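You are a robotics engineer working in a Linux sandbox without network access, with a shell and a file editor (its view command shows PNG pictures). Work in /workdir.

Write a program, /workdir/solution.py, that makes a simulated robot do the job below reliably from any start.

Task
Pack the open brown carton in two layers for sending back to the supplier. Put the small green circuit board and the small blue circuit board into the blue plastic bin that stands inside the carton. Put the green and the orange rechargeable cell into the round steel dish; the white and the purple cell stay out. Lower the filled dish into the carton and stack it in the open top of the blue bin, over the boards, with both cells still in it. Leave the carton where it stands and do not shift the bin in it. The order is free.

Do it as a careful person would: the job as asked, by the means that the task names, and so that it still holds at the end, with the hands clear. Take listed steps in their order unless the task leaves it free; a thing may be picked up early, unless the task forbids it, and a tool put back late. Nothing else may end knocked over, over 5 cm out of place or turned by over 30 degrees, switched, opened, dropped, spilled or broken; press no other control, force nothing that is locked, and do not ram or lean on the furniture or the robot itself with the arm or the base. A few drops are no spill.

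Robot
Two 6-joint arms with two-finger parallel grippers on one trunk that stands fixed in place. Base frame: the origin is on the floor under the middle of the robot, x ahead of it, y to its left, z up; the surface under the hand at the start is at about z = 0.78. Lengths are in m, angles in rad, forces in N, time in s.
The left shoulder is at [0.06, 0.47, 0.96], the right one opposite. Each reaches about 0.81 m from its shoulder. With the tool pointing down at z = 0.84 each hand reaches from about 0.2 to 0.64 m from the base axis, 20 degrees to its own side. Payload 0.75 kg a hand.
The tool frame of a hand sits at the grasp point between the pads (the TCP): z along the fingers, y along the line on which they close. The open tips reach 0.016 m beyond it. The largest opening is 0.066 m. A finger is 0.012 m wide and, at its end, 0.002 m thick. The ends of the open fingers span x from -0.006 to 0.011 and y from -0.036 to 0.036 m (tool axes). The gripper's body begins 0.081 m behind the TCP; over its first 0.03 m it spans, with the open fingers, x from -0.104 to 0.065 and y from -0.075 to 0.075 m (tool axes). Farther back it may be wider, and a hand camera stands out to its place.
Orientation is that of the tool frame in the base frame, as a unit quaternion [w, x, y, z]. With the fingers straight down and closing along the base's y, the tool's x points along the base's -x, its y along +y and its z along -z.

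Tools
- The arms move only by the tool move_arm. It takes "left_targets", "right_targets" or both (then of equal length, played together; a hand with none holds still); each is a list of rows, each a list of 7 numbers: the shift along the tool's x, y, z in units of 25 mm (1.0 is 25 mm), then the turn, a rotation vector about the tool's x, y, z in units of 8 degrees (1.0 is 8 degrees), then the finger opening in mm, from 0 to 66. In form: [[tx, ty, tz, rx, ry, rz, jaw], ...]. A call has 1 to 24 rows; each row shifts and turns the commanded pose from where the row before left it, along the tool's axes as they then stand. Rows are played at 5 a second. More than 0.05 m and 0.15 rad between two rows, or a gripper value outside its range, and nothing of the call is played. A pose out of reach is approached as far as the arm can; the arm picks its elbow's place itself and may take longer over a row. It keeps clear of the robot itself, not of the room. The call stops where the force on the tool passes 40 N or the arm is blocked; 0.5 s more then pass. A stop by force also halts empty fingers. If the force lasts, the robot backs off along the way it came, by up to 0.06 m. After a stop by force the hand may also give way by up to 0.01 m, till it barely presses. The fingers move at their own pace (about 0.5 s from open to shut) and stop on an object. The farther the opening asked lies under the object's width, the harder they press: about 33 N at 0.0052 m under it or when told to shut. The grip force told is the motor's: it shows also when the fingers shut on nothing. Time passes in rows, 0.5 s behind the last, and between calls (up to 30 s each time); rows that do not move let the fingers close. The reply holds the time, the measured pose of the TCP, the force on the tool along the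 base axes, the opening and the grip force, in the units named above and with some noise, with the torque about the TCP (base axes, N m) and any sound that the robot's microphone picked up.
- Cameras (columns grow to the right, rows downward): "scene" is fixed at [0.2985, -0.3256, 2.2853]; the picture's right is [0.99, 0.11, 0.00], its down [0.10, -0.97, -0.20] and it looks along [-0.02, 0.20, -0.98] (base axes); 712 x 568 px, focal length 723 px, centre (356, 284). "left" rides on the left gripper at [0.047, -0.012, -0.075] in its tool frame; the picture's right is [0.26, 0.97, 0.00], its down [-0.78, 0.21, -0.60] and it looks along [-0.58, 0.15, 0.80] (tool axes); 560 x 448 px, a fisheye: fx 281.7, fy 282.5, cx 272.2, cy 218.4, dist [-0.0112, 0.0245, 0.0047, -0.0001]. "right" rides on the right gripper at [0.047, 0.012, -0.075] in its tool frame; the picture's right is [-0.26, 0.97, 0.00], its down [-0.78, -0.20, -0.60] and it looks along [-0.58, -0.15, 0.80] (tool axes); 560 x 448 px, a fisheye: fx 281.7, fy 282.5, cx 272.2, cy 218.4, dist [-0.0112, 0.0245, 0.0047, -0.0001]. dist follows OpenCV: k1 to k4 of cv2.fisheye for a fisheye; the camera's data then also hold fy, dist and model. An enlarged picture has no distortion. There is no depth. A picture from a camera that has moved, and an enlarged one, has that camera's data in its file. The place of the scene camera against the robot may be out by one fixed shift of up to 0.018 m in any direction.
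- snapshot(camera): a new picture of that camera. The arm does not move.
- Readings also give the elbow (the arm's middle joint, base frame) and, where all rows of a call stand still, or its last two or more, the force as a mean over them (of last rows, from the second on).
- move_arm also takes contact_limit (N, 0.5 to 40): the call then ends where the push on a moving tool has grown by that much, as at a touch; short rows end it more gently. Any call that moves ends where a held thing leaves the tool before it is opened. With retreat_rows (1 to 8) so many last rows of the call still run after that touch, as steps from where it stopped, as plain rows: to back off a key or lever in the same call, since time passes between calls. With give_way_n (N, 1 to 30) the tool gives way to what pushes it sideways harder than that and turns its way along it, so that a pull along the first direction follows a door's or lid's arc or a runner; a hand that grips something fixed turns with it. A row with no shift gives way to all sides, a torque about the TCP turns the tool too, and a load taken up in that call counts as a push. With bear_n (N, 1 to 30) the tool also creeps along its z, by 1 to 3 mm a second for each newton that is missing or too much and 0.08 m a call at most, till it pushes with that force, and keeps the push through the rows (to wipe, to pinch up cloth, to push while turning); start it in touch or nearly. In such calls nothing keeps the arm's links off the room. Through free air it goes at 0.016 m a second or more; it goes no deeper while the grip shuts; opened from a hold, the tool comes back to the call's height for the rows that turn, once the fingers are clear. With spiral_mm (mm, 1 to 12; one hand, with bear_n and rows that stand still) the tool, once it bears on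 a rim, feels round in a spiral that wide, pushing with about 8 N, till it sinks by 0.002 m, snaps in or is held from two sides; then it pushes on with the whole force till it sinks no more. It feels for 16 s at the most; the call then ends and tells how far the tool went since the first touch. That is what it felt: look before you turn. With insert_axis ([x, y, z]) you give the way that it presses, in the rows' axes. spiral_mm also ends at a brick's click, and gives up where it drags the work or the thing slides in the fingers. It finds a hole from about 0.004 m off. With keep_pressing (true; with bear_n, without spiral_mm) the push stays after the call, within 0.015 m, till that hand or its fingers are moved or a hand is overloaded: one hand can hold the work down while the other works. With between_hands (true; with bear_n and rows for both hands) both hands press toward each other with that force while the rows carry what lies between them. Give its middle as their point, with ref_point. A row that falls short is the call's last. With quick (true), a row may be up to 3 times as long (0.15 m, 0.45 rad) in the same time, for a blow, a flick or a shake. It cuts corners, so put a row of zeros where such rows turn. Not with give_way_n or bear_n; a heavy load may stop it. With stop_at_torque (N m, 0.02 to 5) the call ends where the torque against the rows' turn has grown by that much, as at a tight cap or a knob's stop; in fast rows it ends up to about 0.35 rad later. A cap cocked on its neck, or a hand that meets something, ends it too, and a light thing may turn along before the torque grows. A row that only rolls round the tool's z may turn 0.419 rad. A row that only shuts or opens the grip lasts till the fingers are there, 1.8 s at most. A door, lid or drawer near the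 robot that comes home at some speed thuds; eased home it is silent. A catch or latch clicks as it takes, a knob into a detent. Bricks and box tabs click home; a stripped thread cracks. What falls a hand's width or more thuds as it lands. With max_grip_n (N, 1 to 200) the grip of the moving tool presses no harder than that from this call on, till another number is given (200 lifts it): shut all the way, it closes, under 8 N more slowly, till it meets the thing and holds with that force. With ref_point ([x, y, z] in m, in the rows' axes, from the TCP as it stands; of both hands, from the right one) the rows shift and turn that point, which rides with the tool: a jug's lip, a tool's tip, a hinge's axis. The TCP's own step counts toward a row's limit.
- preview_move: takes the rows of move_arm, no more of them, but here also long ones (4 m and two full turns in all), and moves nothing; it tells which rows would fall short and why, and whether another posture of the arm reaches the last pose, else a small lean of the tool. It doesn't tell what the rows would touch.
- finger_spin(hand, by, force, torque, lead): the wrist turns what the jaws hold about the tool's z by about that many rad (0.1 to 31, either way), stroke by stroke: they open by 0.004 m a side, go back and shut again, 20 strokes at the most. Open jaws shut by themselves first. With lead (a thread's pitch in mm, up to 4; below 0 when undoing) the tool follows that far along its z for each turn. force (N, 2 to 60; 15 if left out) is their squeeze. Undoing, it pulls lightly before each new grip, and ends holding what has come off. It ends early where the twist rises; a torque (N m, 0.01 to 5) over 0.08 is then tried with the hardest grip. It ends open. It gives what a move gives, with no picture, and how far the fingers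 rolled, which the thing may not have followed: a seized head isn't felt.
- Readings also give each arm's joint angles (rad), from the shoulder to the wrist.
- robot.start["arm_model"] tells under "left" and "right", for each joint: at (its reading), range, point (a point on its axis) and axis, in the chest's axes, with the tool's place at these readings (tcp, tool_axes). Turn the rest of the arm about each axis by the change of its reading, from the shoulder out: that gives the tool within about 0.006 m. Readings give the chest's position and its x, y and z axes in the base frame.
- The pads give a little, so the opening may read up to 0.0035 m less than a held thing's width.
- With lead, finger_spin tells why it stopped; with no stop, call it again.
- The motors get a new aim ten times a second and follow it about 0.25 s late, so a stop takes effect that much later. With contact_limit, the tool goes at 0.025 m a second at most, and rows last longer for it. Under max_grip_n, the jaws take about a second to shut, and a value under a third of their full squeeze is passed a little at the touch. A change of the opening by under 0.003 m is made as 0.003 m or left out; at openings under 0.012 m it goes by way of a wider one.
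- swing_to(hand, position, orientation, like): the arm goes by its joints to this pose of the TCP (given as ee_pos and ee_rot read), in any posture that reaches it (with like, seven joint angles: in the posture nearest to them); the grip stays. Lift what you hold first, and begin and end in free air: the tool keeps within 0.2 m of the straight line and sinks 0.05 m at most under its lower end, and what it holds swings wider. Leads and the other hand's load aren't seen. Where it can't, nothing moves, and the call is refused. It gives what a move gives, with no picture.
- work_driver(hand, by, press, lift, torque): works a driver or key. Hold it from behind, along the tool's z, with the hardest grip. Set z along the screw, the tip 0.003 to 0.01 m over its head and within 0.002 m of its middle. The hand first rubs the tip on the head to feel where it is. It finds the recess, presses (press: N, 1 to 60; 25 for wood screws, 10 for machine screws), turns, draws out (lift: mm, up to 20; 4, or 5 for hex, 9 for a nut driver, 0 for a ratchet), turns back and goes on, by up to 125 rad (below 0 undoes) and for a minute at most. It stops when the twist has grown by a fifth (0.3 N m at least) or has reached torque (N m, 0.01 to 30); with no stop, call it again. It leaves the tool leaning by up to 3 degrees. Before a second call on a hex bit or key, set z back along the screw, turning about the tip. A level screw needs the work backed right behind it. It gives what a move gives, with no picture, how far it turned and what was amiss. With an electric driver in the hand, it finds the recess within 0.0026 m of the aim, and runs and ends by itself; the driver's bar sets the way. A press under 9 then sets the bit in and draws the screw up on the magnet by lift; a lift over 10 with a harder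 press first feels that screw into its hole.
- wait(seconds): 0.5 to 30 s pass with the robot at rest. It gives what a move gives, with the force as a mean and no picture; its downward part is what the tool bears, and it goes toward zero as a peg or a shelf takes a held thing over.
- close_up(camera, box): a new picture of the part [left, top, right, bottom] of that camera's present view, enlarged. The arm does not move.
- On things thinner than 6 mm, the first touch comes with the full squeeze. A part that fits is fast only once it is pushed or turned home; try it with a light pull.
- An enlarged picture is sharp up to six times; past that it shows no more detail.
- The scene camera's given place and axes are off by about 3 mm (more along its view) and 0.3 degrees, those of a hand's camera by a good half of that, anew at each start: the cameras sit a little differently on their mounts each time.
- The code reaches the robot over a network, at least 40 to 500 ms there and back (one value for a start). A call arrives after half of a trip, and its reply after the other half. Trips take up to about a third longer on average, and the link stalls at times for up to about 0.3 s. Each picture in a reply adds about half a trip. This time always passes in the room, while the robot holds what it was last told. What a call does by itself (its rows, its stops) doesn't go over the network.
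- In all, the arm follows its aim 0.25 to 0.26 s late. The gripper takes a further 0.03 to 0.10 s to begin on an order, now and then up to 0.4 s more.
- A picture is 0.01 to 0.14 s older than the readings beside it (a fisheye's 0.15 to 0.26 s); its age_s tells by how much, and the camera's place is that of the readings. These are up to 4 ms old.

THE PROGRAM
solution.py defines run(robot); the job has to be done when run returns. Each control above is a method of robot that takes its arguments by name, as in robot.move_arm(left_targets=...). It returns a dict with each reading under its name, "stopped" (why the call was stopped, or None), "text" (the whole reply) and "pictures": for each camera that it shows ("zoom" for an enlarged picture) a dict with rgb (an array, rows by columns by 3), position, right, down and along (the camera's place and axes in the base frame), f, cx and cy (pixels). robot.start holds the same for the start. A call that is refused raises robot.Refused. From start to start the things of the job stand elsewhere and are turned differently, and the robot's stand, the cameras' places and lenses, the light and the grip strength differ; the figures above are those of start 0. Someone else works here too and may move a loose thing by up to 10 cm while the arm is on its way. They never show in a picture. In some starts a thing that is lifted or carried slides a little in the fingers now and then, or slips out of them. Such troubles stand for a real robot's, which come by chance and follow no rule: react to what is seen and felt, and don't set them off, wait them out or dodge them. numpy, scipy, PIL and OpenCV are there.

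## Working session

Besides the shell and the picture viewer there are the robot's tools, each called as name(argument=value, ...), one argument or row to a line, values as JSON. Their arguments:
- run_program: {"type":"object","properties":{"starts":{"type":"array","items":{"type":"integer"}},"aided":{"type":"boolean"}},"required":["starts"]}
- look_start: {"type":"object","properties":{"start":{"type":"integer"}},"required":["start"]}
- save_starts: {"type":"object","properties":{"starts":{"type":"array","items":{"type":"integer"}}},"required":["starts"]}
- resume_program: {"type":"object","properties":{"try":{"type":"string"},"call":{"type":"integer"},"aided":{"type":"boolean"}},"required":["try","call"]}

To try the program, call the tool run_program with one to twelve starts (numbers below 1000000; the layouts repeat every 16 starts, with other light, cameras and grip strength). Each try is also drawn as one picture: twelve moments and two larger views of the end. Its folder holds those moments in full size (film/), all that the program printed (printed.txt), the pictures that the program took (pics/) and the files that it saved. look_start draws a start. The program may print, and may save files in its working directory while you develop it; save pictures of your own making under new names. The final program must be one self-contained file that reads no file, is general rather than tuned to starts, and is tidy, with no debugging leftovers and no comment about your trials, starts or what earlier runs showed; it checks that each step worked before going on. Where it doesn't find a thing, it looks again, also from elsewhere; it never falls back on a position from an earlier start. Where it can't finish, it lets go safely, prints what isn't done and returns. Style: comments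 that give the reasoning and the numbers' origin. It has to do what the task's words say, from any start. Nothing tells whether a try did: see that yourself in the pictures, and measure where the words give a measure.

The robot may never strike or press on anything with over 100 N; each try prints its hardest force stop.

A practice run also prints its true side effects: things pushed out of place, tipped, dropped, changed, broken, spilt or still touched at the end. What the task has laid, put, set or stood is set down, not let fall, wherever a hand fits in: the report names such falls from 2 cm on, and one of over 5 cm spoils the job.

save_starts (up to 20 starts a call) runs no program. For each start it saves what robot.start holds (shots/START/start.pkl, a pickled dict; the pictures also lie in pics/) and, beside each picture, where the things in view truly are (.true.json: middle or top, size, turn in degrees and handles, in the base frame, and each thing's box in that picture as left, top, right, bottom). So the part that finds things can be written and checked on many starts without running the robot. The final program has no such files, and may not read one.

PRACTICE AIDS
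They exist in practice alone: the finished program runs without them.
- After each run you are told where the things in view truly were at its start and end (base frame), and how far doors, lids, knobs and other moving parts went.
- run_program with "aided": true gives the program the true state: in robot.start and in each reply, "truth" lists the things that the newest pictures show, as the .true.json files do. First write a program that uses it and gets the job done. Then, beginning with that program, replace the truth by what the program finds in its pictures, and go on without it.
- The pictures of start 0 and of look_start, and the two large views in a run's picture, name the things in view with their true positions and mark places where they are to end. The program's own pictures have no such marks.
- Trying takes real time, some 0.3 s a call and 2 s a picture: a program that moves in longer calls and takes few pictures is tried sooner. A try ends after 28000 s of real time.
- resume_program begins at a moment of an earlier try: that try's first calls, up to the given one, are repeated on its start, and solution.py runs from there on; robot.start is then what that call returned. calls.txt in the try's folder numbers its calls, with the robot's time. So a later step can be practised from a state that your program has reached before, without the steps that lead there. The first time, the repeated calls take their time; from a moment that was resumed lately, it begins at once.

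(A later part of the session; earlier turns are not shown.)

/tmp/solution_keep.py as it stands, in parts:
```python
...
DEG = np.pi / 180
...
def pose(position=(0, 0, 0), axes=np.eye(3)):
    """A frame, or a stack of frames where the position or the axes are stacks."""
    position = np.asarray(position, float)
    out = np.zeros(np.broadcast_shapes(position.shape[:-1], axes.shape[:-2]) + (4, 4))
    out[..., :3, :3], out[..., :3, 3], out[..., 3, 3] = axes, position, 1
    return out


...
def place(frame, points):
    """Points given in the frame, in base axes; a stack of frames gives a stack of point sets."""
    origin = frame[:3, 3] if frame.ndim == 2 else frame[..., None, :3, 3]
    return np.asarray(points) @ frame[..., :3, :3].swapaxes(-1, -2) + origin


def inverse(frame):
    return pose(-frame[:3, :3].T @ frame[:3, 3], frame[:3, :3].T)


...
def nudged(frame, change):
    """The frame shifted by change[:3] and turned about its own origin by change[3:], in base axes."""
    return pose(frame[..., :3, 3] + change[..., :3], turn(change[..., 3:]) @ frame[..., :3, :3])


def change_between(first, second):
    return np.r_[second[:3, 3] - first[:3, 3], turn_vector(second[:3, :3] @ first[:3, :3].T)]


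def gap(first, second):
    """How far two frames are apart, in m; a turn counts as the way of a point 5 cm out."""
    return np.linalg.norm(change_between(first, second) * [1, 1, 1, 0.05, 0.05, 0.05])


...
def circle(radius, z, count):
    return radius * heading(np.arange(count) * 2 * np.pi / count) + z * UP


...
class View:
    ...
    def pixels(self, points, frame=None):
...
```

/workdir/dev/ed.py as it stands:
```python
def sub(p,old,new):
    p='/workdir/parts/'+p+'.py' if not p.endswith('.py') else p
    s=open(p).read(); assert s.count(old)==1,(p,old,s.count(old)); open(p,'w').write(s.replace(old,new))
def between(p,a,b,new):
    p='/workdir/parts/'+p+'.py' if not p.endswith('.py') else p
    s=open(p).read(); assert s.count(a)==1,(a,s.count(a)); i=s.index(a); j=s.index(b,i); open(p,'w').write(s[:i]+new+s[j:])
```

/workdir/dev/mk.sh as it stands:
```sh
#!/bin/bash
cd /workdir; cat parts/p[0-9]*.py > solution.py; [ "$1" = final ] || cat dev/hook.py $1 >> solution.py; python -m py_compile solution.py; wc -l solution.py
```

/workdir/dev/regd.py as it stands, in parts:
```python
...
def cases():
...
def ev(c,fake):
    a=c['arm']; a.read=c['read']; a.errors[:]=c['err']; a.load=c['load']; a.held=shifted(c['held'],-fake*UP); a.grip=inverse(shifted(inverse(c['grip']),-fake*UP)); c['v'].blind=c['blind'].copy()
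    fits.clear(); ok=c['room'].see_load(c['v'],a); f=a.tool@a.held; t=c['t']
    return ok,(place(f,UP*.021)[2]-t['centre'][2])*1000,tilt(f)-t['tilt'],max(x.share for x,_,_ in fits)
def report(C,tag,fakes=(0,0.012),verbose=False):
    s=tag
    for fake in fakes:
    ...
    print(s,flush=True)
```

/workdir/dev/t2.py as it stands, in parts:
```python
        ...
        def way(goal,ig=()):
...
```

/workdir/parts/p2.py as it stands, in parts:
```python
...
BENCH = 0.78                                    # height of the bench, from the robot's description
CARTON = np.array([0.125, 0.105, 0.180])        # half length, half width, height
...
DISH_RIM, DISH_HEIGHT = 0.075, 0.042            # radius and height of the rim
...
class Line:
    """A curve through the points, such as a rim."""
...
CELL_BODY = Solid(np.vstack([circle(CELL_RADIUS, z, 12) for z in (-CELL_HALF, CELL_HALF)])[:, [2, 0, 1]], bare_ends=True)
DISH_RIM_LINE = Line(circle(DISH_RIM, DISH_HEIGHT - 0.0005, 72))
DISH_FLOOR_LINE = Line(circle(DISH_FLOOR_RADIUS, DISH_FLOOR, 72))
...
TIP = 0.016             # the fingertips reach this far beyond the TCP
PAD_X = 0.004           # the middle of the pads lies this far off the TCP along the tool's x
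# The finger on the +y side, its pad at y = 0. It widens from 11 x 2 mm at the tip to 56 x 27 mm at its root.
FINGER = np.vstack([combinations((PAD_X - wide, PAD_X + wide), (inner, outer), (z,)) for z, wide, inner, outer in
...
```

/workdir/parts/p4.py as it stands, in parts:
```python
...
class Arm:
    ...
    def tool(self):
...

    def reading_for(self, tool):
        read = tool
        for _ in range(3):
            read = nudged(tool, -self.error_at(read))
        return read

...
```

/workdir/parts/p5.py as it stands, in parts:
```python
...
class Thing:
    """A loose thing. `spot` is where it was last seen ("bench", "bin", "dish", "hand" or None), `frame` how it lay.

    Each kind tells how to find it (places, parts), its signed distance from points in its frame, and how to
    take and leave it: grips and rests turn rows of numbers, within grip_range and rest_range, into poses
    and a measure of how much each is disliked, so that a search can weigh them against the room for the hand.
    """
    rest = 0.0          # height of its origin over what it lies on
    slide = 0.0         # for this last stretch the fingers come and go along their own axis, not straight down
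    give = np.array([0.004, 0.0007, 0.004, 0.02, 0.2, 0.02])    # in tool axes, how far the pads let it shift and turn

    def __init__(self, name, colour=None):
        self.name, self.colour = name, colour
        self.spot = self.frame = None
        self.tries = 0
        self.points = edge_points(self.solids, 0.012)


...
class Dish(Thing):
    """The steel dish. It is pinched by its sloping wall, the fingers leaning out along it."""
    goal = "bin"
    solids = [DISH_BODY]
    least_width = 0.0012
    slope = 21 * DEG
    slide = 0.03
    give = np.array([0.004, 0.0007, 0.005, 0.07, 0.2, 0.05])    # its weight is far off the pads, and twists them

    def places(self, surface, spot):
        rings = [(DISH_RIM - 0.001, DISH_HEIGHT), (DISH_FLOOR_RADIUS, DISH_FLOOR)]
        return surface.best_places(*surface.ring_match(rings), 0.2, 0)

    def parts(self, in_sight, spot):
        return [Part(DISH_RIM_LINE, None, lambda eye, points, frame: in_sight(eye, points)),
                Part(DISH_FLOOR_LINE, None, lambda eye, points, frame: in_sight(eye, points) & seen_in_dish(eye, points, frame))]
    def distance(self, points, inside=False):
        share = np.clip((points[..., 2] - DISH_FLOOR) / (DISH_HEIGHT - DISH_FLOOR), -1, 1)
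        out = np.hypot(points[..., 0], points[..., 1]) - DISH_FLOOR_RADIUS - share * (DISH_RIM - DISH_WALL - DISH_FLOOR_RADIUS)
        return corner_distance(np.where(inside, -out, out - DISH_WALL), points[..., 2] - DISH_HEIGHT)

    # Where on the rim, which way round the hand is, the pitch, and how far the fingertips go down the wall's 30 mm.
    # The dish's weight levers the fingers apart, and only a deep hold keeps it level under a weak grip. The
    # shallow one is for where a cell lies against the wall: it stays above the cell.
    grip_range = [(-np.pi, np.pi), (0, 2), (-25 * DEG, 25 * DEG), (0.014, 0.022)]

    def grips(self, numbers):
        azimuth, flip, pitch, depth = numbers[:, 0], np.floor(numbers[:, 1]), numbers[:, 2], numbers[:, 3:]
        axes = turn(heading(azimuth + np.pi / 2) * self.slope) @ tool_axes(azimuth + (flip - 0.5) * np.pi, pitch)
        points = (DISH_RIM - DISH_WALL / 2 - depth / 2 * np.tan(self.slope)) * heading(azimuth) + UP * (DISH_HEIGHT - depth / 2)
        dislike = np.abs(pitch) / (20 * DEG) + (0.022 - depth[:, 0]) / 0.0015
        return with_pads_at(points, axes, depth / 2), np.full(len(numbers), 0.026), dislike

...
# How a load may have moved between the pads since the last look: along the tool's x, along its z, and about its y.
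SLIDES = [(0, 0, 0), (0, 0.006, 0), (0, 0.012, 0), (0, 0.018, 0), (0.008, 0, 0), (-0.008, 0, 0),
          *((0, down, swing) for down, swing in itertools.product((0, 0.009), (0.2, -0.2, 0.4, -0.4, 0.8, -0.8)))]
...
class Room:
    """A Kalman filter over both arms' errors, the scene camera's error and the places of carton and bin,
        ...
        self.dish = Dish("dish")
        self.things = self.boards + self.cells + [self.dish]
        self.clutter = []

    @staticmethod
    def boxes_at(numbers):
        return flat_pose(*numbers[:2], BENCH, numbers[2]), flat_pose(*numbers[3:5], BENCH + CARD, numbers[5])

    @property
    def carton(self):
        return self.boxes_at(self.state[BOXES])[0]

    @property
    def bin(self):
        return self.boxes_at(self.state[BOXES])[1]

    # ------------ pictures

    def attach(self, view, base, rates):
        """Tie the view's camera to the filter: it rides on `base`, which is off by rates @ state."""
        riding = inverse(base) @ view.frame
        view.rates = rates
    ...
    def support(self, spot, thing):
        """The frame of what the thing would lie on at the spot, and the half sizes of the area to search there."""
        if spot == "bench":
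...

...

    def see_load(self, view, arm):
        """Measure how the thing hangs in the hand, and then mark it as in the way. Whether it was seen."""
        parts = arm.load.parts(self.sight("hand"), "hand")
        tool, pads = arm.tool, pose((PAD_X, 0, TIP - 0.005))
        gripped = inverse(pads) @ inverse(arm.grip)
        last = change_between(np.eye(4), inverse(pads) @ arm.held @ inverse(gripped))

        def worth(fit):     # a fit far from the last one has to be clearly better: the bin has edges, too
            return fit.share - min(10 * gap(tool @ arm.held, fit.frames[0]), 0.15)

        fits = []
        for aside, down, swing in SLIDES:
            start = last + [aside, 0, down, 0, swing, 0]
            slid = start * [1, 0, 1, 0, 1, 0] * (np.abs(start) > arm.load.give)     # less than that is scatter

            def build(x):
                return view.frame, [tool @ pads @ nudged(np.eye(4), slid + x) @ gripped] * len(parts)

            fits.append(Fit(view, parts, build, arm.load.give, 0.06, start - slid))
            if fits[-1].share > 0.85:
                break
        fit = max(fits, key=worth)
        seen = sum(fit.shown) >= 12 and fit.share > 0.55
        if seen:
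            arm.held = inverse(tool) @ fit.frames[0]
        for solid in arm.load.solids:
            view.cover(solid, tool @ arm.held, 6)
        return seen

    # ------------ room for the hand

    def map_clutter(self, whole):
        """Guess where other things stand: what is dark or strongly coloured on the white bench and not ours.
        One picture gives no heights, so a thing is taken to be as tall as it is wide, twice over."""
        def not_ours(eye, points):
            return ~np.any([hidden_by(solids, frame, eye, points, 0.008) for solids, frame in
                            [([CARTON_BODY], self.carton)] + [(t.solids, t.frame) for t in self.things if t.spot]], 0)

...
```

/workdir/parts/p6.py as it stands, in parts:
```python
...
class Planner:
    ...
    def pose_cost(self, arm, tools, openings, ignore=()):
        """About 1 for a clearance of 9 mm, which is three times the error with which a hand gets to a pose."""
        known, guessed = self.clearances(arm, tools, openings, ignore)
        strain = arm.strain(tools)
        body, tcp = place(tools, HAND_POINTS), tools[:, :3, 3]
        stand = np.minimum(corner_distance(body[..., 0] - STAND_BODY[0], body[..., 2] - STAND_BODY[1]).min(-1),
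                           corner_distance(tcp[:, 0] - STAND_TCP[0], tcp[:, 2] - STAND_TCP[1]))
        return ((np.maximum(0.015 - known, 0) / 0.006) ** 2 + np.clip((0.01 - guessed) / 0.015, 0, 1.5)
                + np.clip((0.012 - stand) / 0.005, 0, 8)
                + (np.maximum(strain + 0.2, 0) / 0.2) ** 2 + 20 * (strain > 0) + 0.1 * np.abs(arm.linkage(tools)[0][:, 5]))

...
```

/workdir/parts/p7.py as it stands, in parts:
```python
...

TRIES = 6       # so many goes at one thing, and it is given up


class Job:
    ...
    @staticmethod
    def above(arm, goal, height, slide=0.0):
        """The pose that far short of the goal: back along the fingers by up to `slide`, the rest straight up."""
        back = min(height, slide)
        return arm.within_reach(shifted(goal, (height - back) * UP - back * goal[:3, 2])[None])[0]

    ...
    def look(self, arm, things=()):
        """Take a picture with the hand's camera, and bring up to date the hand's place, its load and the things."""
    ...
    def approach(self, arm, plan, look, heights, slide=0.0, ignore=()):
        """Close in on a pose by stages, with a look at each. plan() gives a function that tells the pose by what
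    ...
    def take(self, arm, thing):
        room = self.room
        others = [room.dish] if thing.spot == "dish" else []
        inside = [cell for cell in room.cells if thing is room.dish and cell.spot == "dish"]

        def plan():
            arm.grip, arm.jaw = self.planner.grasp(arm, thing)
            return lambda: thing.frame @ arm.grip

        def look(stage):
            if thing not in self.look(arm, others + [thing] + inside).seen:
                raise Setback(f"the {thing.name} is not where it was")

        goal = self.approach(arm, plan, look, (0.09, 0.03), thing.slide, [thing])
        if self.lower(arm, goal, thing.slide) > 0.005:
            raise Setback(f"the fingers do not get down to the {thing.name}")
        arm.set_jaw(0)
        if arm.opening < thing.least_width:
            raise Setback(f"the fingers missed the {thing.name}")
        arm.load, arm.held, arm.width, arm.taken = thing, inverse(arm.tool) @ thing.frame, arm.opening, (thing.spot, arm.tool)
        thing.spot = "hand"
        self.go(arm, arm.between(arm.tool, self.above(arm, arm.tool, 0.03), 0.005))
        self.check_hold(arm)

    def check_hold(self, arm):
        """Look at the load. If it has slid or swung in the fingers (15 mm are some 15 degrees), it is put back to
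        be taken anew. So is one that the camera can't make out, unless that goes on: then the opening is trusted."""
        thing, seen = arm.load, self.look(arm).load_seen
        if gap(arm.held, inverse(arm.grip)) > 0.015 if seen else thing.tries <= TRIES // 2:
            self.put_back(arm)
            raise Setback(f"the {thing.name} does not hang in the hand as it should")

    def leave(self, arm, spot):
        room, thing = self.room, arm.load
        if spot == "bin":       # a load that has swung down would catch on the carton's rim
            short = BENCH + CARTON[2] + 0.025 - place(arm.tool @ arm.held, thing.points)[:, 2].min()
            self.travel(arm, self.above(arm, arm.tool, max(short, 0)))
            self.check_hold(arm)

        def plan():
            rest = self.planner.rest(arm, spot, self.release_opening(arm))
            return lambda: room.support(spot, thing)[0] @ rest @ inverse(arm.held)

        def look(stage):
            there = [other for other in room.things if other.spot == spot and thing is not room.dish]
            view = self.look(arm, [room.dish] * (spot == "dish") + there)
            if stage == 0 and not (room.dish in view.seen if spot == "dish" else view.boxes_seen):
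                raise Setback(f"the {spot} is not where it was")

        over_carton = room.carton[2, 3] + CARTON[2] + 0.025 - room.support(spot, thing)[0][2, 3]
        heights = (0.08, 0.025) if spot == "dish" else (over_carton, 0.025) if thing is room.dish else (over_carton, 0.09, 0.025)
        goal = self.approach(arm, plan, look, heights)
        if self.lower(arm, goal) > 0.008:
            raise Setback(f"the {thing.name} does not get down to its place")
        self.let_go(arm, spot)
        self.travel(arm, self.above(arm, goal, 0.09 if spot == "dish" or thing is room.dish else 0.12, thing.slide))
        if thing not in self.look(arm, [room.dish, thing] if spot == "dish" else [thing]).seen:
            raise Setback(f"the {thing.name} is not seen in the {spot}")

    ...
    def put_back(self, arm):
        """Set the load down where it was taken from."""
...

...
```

```bash
cd /workdir; cat > /tmp/e.py <<'E'
exec(open('dev/ed.py').read())
sub('p2',"DISH_RIM_LINE = Line(circle(DISH_RIM, DISH_HEIGHT - 0.0005, 72))","DISH_RIM_LINE = Line(circle(DISH_RIM, DISH_HEIGHT + 0.0007, 72))     # its rolled edge stands a little proud")
sub('p5',"give = np.array([0.004, 0.0007, 0.005, 0.07, 0.2, 0.05])","give = np.array([0.004, 0.0012, 0.005, 0.07, 0.2, 0.05])")
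E
python /tmp/e.py; cat > /tmp/a.py <<'E'
exec(open('/workdir/dev/regd.py').read())
import inspect,textwrap
C=cases()
src=open('/workdir/parts/p5.py').read(); src=textwrap.dedent(src[src.index('    def see_load'):src.index('    # ------------ room for the hand')])
def job(p):
    reach,stop,mask,gz,pen=p
    s=src.replace('0.06, start',repr(reach)+', start').replace('> 0.85','> '+repr(stop)).replace('0.15)',repr(pen)+')')
    if mask: s=s.replace("    fits = []\n","""    inner=np.zeros_like(view.blind); cv2.fillPoly(inner,[view.pixels(place(tool@arm.held,circle(0.066,0.024,36))).astype(np.int32)],1.0)
    view.blind=np.maximum(view.blind,cv2.dilate(inner*np.maximum(view.mask('green',.28),view.mask('orange',.55)),np.ones((3,3))))
    fits = []
""")
    d={}; exec(s,globals(),d); Room.see_load=d['see_load']; Dish.give[2]=gz
    report(C,str(p),(0,0.012))
with mp.Pool(2) as P: P.map(job,[(.06,.85,0,.005,.15),(.03,.85,0,.005,.15),(.06,.85,1,.005,.15),(.03,.85,1,.005,.15),(.04,.9,1,.008,.15),(.04,.9,1,.003,.15),(.04,.9,1,.005,.08),(.04,.95,1,.005,.08),(.04,.9,0,.008,.08),(.02,.9,1,.008,.08)],1)
E
time python /tmp/a.py
```

```text
(0.03, 0.85, 0, 0.005, 0.15) | lost 2 bad 1 z 0.5 mad 1.2 tilt 0.2 mad 0.5 share 0.83 | lost 3 bad 2 z 1.6 mad 2.2 tilt 0.7 mad 1.0 share 0.83
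(0.06, 0.85, 0, 0.005, 0.15) | lost 1 bad 0 z 0.5 mad 1.3 tilt 0.1 mad 0.5 share 0.85 | lost 2 bad 3 z 2.2 mad 2.8 tilt 0.7 mad 1.1 share 0.84
(0.06, 0.85, 1, 0.005, 0.15) | lost 1 bad 0 z 0.2 mad 1.3 tilt 0.1 mad 0.4 share 0.89 | lost 2 bad 3 z 1.8 mad 2.7 tilt 0.7 mad 1.0 share 0.87
(0.03, 0.85, 1, 0.005, 0.15) | lost 0 bad 2 z 0.4 mad 1.4 tilt 0.1 mad 0.6 share 0.88 | lost 2 bad 3 z 1.8 mad 2.3 tilt 0.8 mad 1.1 share 0.86
(0.04, 0.9, 1, 0.008, 0.15) | lost 0 bad 1 z 0.2 mad 1.5 tilt 0.1 mad 0.6 share 0.89 | lost 2 bad 3 z 1.0 mad 2.1 tilt 0.2 mad 0.8 share 0.87
(0.04, 0.9, 1, 0.003, 0.15) | lost 0 bad 2 z 0.0 mad 1.3 tilt 0.0 mad 0.5 share 0.89 | lost 3 bad 4 z 3.3 mad 2.3 tilt 1.1 mad 1.4 share 0.87
(0.04, 0.9, 1, 0.005, 0.08) | lost 0 bad 1 z 0.1 mad 1.3 tilt 0.1 mad 0.5 share 0.89 | lost 3 bad 2 z 1.6 mad 2.3 tilt 0.7 mad 0.9 share 0.87
(0.04, 0.95, 1, 0.005, 0.08) | lost 0 bad 1 z 0.1 mad 1.3 tilt 0.1 mad 0.5 share 0.90 | lost 3 bad 2 z 1.4 mad 2.3 tilt 0.5 mad 0.9 share 0.87
(0.02, 0.9, 1, 0.008, 0.08) | lost 0 bad 2 z 0.3 mad 1.5 tilt 0.1 mad 0.6 share 0.87 | lost 5 bad 1 z 0.9 mad 1.4 tilt 0.2 mad 0.7 share 0.85
(0.04, 0.9, 0, 0.008, 0.08) | lost 2 bad 1 z 0.6 mad 1.5 tilt 0.2 mad 0.6 share 0.84 | lost 2 bad 3 z 1.0 mad 2.3 tilt 0.3 mad 0.8 share 0.84
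real	1m6.599s
user	2m2.147s
sys	0m2.208s
```

```bash
cd /workdir; grep -B7 -A3 "PRINT" runs/023_start19/log.txt | sed -E "s/\[('[0-9:.]+',? ?){4,}\]/[..]/" | cut -c1-200; for r in runs/023*; do echo $r $(grep "plan set the .* board" $r/log.txt | grep -oE "clear \[ *[-0-9.]+" | tr -d 'clear [') $(grep -E "locate dish bin True" $r/log.txt | tail -1 | grep -oE "tilt [0-9.]+"); done
```

```text
 53.6 #32 jaw 0 0.0249
 55.9 #34 look left [264.6 363.7 835. ] yaw 158 tilt 0.4 open 24.9 off [-1.4  0.  -0.3  4.4 -1.2 -0.7] []
 55.9 #34   load True ['57:0.91'] held [-10.3 -22.1  24.5] [266.  339.4 810.4] yaw 68 tilt 0.5 true [260. 337. 821.] yaw 67.0 tilt 1 z [0.81, 0.832]
 55.9 #34   boxes False ['2:0.00'] [347.3   4.6   1.1 347.5   3.3   4. ]
 59.1 #36 look left [ 265.7  364.1 1008.8] yaw 158 tilt 0.5 open 24.8 off [-1.4  0.  -0.3  4.4 -1.2 -0.7] []
 59.1 #36   load True ['56:0.91'] held [-10.4 -21.9  24.7] [266.8 339.9 984. ] yaw 67 tilt 0.8 true [261. 336. 995.] yaw 67.0 tilt 0 z [0.984, 1.006]
 59.1 #36   boxes False ['16:1.00'] [347.3   4.6   1.1 347.5   3.3   4. ]
 59.1 #36 PRINT Setback: the left hand has no room or reach to set the green board down
 63.2 #39   locate dish bench True ['324:0.85'] [ 269.2 -225.4  780. ] yaw -0 tilt 0.1 true [ 261. -229.  801.] yaw 4.0 tilt 0 z [0.78, 0.822]
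 63.2 #40   locate green cell bench True ['51:1.00'] [ 432.4 -179.4  787. ] yaw 7 tilt 0.0 true [ 425. -183.  787.] yaw -83.0 tilt 0 z [0.78, 0.794]
 63.2 #41   locate orange cell bench True ['51:1.00'] [ 442.4 -403.   787. ] yaw 65 tilt 0.0 true [ 433. -407.  787.] yaw 155.0 tilt 0 z [0.78, 0.794]
runs/023_start14 5.8 4.9 tilt 4.7 tilt 5
runs/023_start19 5.2 4.4 tilt 4.3 tilt 4
runs/023_start22 5.8 3.7 tilt 2.0 tilt 2
runs/023_start30 5.3 5.1 tilt 4.4 tilt 5
runs/023_start35 5.2 4.9
runs/023_start46 4.8 4.9 tilt 5.4 tilt 5
```

```bash
cd /workdir; cat > /tmp/e.py <<'E'
exec(open('dev/ed.py').read())
between('p5','''        tool, pads = arm.tool, pose''','''        def worth(fit):''','''        tool, gripped = arm.tool, inverse(arm.grip @ PADS)

''')
sub('p5',"min(10 * gap(tool @ arm.held, fit.frames[0]), 0.15)","min(10 * gap(tool @ arm.held, fit.frames[0]), 0.12)")
sub('p5',"start = last + [aside, 0, down, 0, swing, 0]","start = arm.slide + [aside, 0, down, 0, swing, 0]")
sub('p5',"[tool @ pads @ nudged(np.eye(4), slid + x) @ gripped]","[tool @ nudged(PADS, slid + x) @ gripped]")
sub('p5',"""arm.load.give, 0.06, start - slid))
            if fits[-1].share > 0.85:""","""arm.load.give, 0.045, start - slid))
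            if fits[-1].share > 0.9:""")
sub('p5',"give = np.array([0.004, 0.0012, 0.005, 0.07, 0.2, 0.05])","give = np.array([0.004, 0.0012, 0.008, 0.07, 0.2, 0.05])")
sub('p5',"(0, 0.018, 0), (0.008","(0, 0.018, 0), (0, 0.024, 0), (0.008")
sub('p5',"(0.014, 0.022)]","(0.014, 0.027)]")
sub('p5',"(0.022 - depth[:, 0]) / 0.0015","(0.027 - depth[:, 0]) / 0.002")
sub('p5',"    slide = 0.03\n","    lead_in = 0.033\n")
sub('p5',"    slide = 0.0         # for","    lead_in = 0.0       # for")
sub('p2',"# The finger on the +y side","PADS = pose((PAD_X, 0, TIP - 0.005))    # a load turns about this point when it swings\n# The finger on the +y side")
sub('p4','''    def reading_for(self''','''    @property
    def slide(self):
        """How the load has shifted and turned from its planned place between the pads, in tool axes."""
        return change_between(PADS, self.held @ self.grip @ PADS)

    def reading_for(self''')
s=open('parts/p7.py').read()
s=s.replace('thing.slide','thing.lead_in').replace('slide=0.0','lead_in=0.0').replace(', slide)',', lead_in)').replace('`slide`','`lead_in`')
open('parts/p7.py','w').write(s)
between('p7','''        """Look at the load. If it has slid''','''            self.put_back(arm)''','''        """Look at the load. If it has slid or swung by more than three times the scatter of a grasp, it is put back to
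        be taken anew. So is one that the camera can't make out, unless that goes on: then the opening is trusted."""
        thing, seen = arm.load, self.look(arm).load_seen
        loose = arm.slide[2] > 0.007 or np.linalg.norm(arm.slide[3:]) > 12 * DEG
        if loose if seen else thing.tries <= TRIES // 2:
''')
sub('p7','''short = BENCH + CARTON[2] + 0.025 - place''','''short = OVER_CARTON - place''')
sub('p7','''        over_carton = room.carton[2, 3] + CARTON[2] + 0.025 - room.support(spot, thing)[0][2, 3]
''','''        over_carton = OVER_CARTON - room.support(spot, thing)[0][2, 3]
''')
sub('p7','''TRIES = 6       # so many goes at one thing, and it is given up
''','''TRIES = 8       # so many goes at one thing, and it is given up
# A load crosses the carton's rim so high that it still clears it if it slides to the fingertips or swings down on the way.
OVER_CARTON = BENCH + CARTON[2] + 0.045
''')
sub('p7',"goal = self.approach(arm, plan, look, (0.09, 0.03), thing.lead_in, [thing])","goal = self.approach(arm, plan, look, (0.09, max(0.03, thing.lead_in)), thing.lead_in, [thing])")
sub('p7',"self.above(arm, arm.tool, 0.03, thing.lead_in), 0.005))","self.above(arm, arm.tool, 0.035, thing.lead_in), 0.005))")
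sub('p6','''        """About 1 for a clearance of 9 mm, which is three times the error with which a hand gets to a pose."""''','''        """About 1 for a clearance of 9 mm, which is three times the error with which a hand gets to a pose,
        and steeply more under 4 mm."""''')
sub('p6','''        return ((np.maximum(0.015 - known, 0) / 0.006) ** 2 + np.clip((0.01 - guessed) / 0.015, 0, 1.5)
                + np.clip((0.012 - stand) / 0.005, 0, 8)
''','''        return ((np.maximum(0.015 - known, 0) / 0.006) ** 2 + np.maximum(0.004 - known, 0) / 0.0004
                + np.clip((0.01 - guessed) / 0.015, 0, 1.5) + np.clip((0.012 - stand) / 0.005, 0, 8)
''')
E
python /tmp/e.py; grep -n "slide" parts/p7.py; dev/mk.sh; python dev/regl.py 017 018 023 | grep -v "^   lost \[\]"; python dev/t2.py 0 10 13 2>&1 | grep -e dish -e board -e FAIL| cut -c1-190
```

```text
6:# A load crosses the carton's rim so high that it still clears it if it slides to the fingertips or swings down on the way.
199:        loose = arm.slide[2] > 0.007 or np.linalg.norm(arm.slide[3:]) > 12 * DEG
1620 solution.py
('board', 0) 173/173 z 0.4+-0.9 tilt +-4.7 cpu 0.08/0.31 gap [ 0.6  1.6  4.1 57.7] 
   bad 1 ['017/11#96(0.60 4 62)']
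('board', 0.008) 173/173 z 0.7+-1.2 tilt +-1.0 cpu 0.08/0.30 gap [ 6.   7.3  9.9 52.7] 
   bad 3 ['017/15#105(0.72 8 0)', '017/7#77(0.90 5 0)', '023/46#49(0.90 -5 9)']
('cell', 0) 111/111 z 0.7+-1.2 tilt +-0.0 cpu 0.03/0.18 gap [0.9 1.8 3.2 7.3] 
   bad 1 ['017/8#128(0.59 6 0)']
('cell', 0.008) 111/111 z 1.6+-1.2 tilt +-0.0 cpu 0.04/0.18 gap [ 5.2  6.7  8.9 13.1] 
   bad 1 ['017/8#161(1.00 5 0)']
('dish', 0) 56/57 z 0.3+-1.7 tilt +-0.7 cpu 0.16/0.23 gap [ 2.8  4.6 11.1 18.3] 
   lost ['023/35#224(0.50 22 -2)'] 
   bad 0 []
('dish', 0.008) 55/57 z 2.1+-5.8 tilt +-1.2 cpu 0.16/0.23 gap [ 5.5  8.5 14.2 25.2] 
   lost ['017/7#198(0.52 20 -5)', '017/7#203(0.55 21 -6)'] 
   bad 3 ['017/8#192(0.74 8 1)', '023/35#221(0.64 17 6)', '023/35#224(0.66 40 -3)']
('dish', 0.015) 55/57 z 2.3+-7.3 tilt +-0.9 cpu 0.16/0.23 gap [11.5 14.8 19.8 23.4] 
   lost ['017/7#198(0.51 27 -5)', '017/7#203(0.49 28 -6)'] 
   bad 3 ['017/8#192(0.79 8 1)', '023/35#221(0.69 37 2)', '023/35#224(0.68 40 -3)']
```

```bash
cd /workdir && ls && wc -l parts/*.py && cat dev/t2.py && cat dev/mk.sh && cat dev/hook.py
```

```text
__pycache__
dev
parts
pics
runs
shots
solution.py
start0
   94 parts/p1.py
  125 parts/p2.py
  274 parts/p3.py
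  146 parts/p4.py
  507 parts/p5.py
  100 parts/p6.py
  306 parts/p7.py
 1552 total
exec(open('/workdir/dev/t1.py').read().split("if __name__")[0])
def fr(f): return '%s yaw %.0f lean %.0f'%(f[:3,3]*1000,yaw_of(f[:3,:3]@DOWN)/DEG,np.arccos(min(1,abs(f[2,2])))/DEG)
def setup(st):
    S=pickle.load(open(f'/workdir/shots/{st}/start.pkl','rb')); T={}
    for c in ('scene','left','right'): true_frames(json.load(open(f'/workdir/shots/{st}/pics/000_{c}.true.json'))['things'],T)
    job=Job(Fake(S)); room=job.room; b=T['bin']; room.state[30:]=[b[0,3],b[1,3]+.001,DEG,b[0,3],b[1,3],4*DEG]
    for t in room.things: t.spot,t.frame='bench',T[t.name]
    room.clutter=[(0.01,np.ones((5,5)))]
    return job
def play(job,verbose=True):
    room=job.room; P=job.planner
    for t in room.things:
        arm=room.arms[t not in room.boards]; arm.read=job.park_pose(arm); t0=time.time()
        def way(goal,ig=()):
            p=P.way(arm,goal,0.01,ig); arm.read=p[-1]; return '%.0f@%.0f'%(P.clearances(arm,p,arm.jaw,ig)[0].min()*1000,p[:,2,3].max()*1000)
        try:
            grip,arm.jaw=P.grasp(arm,t); g=t.frame@grip; out=[t.name,fr(g),'op %.0f c %.0f s %.2f'%(arm.jaw*1000,P.clearances(arm,g[None],arm.jaw,[t])[0][0]*1000,arm.strain(g))]
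            out+=[way(job.above(arm,g,.09,t.slide)),way(job.above(arm,g,.03,t.slide),[t])]
            arm.load,arm.held,arm.width=t,inverse(grip),{'b':.025,'c':.05 if arm.jaw>.06 else .014,'d':.003}[t.name.split()[-1][0]]; t.spot='hand'; arm.jaw=arm.width
            sup=room.support(t.goal,t)[0]; rest=P.rest(arm,t.goal,arm.width+.011); g=sup@rest@grip
            out+=['|',fr(g),'c %.0f s %.2f'%(P.clearances(arm,g[None],arm.width+.011)[0][0]*1000,arm.strain(g)),'rest',rest[:3,3]*1000,'%.0f'%(np.arccos(rest[2,2])/DEG)]
            top=0.08 if t.goal=='dish' else .985-sup[2,3]
            out+=[way(job.above(arm,g,top)),way(job.above(arm,g,.025))]
            room.note(t,t.goal,sup@flat_pose(*rest[:2,3],t.rest,yaw_of(rest))); arm.load=None
        except Setback as e: out=['FAIL',t.name,e]; arm.load=None
        if verbose or out[0]=='FAIL': print('  ',*out,'%.1fs'%(time.time()-t0))
if __name__=='__main__':
    for st in map(int,sys.argv[1:]): print(st); play(setup(st))
#!/bin/bash
cd /workdir; cat parts/p[0-9]*.py > solution.py; [ "$1" = final ] || cat dev/hook.py $1 >> solution.py; python -m py_compile solution.py; wc -l solution.py


# ======== development hook (never part of the final file)
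import pickle as _pk, builtins as _b, traceback as _tb, time as _time
np.set_printoptions(precision=1, suppress=True, linewidth=200)
_f = open('log.txt', 'w'); _LOG = []; _S = {'clock': 0, 'truth': {}, 'n': 0}
def log(*a): _b.print('%5.1f #%d' % (_S['clock'], _S['n']), *a, file=_f, flush=True)
def print(*a): _b.print(*a); log('PRINT', *a)
_NAMES = {'open carton': 'carton', 'repair bin': 'bin', 'green relay board': 'green board', 'burnt blue relay board': 'blue board', 'green rechargeable cell': 'green cell', 'orange rechargeable cell': 'orange cell', 'steel parts dish': 'dish'}
class _Rec:
    def __init__(s, robot): s._r = robot; s.start = robot.start; s.Refused = robot.Refused; _LOG.append(('start', {}, robot.start)); s._t(robot.start)
    def _t(s, r):
        for t in r.get('truth') or []:
            if t['name'] in _NAMES: _S['truth'][_NAMES[t['name']]] = t
    def __getattr__(s, name):
        def call(**k):
            r = getattr(s._r, name)(**k); _S['n'] += 1; _LOG.append((name, k, r)); _S['clock'] = r.get('clock', _S['clock']); s._t(r)
            if r.get('stopped'): log('STOPPED', r['stopped'][:150])
            return r
        return call
def _true(name):
    t = _S['truth'].get(name); return '' if t is None else 'true %s yaw %s tilt %s z %s' % (np.array(t['centre']) * 1000, t['yaw'], t['tilt'], t['foot_top_z'])
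def _fr(f): return '%s yaw %.0f tilt %.1f' % (f[:3, 3] * 1000, yaw_of(f) / DEG, np.arccos(min(1, abs(f[2, 2]))) / DEG)
_fits = []
_fi = Fit.__init__
def _fit(s, *a, **k): _fi(s, *a, **k); _fits.append('%d:%.2f' % (sum(s.shown), s.share))
Fit.__init__ = _fit
def _wrap(cls, name, after):
    old = getattr(cls, name)
    def new(s, *a, **k):
        _fits.clear(); t = _time.process_time(); r = old(s, *a, **k); after(s, r, _time.process_time() - t, *a, **k); return r
    setattr(cls, name, new)
_wrap(Room, 'locate', lambda s, r, t, v, th, spot, *a, **k: log('  locate', th.name, spot, r, sorted(_fits, key=lambda s: s[-4:]), _fr(th.frame) if r else '', _true(th.name)))
_wrap(Room, 'see_boxes', lambda s, r, t, v: log('  boxes', r, _fits, s.state[30:] * [1000, 1000, 1 / DEG, 1000, 1000, 1 / DEG]))
_wrap(Room, 'see_load', lambda s, r, t, v, arm: log('  load', r, _fits, 'held', arm.held[:3, 3] * 1000, _fr(arm.tool @ arm.held), _true(arm.load.name)))
_wrap(Room, 'hand_view', lambda s, r, t, arm: log('look', arm.side, _fr(arm.tool), 'open %.1f' % (arm.opening * 1000), 'off', arm.errors[:6] / DEG, _fits and arm.mount is not None and arm.mount[:3] * 1000))
_wrap(Planner, 'check', lambda s, r, t, arm, tool, op, ig, what: log('plan', what, _fr(tool), 'open %.0f' % (op * 1000), 'clear', np.ravel(s.clearances(arm, tool[None], op, ig)) * 1000, 'strain %.2f' % arm.strain(tool)))
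_wrap(Job, 'lower', lambda s, r, t, arm, goal, *a: log('lowered', change_between(goal, arm.tool)[:3] * 1000, _LOG[-1][2].get(arm.side + '_wrist_force')))
_wrap(Arm, 'set_jaw', lambda s, r, t, op: log('jaw', op, s.opening))
import copy as _copy
_ST = {}
def _keep(cls, name):
    old = getattr(cls, name)
    def new(s, *a, **k):
        _ST[_S['n'] + 1] = _copy.deepcopy((s.state, s.cov, [(t.spot, t.frame) for t in s.things], [(m.read, m.opening, m.mount, m.load and s.things.index(m.load), m.held, m.last_look, m.grip) for m in s.arms]))
        return old(s, *a, **k)
    setattr(cls, name, new)
_keep(Room, 'hand_view'); _keep(Room, 'scene_view')
_cr = Job.creep
def _creep(s, arm, path):
    lags = []; go = s.go
    def g(a, p): r = go(a, p); lags.append(gap(a.tool, p[-1]) * 1000); return r
    s.go = g
    try: return _cr(s, arm, path)
    finally: del s.go; log('creep', np.array(lags))
Job.creep = _creep
_wrap(Arm, 'ease', lambda s, r, t, g: log('ease'))
TRIES = 4
_run = run
def run(robot):
    for c in ('scene', 'left', 'right'):
        if c not in robot.start['pictures']: robot.start['pictures'][c] = robot.snapshot(camera=c)['pictures'][c]
    try: _run(_Rec(robot))
    except Exception: log(_tb.format_exc()); raise
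    finally:
        for n, k, r in _LOG:
            for p in r.get('pictures', {}).values(): p['rgb'] = cv2.imencode('.png', p['rgb'])[1]
        _pk.dump(_LOG, open('log.pkl', 'wb')); _pk.dump(_ST, open('states.pkl', 'wb'))
```

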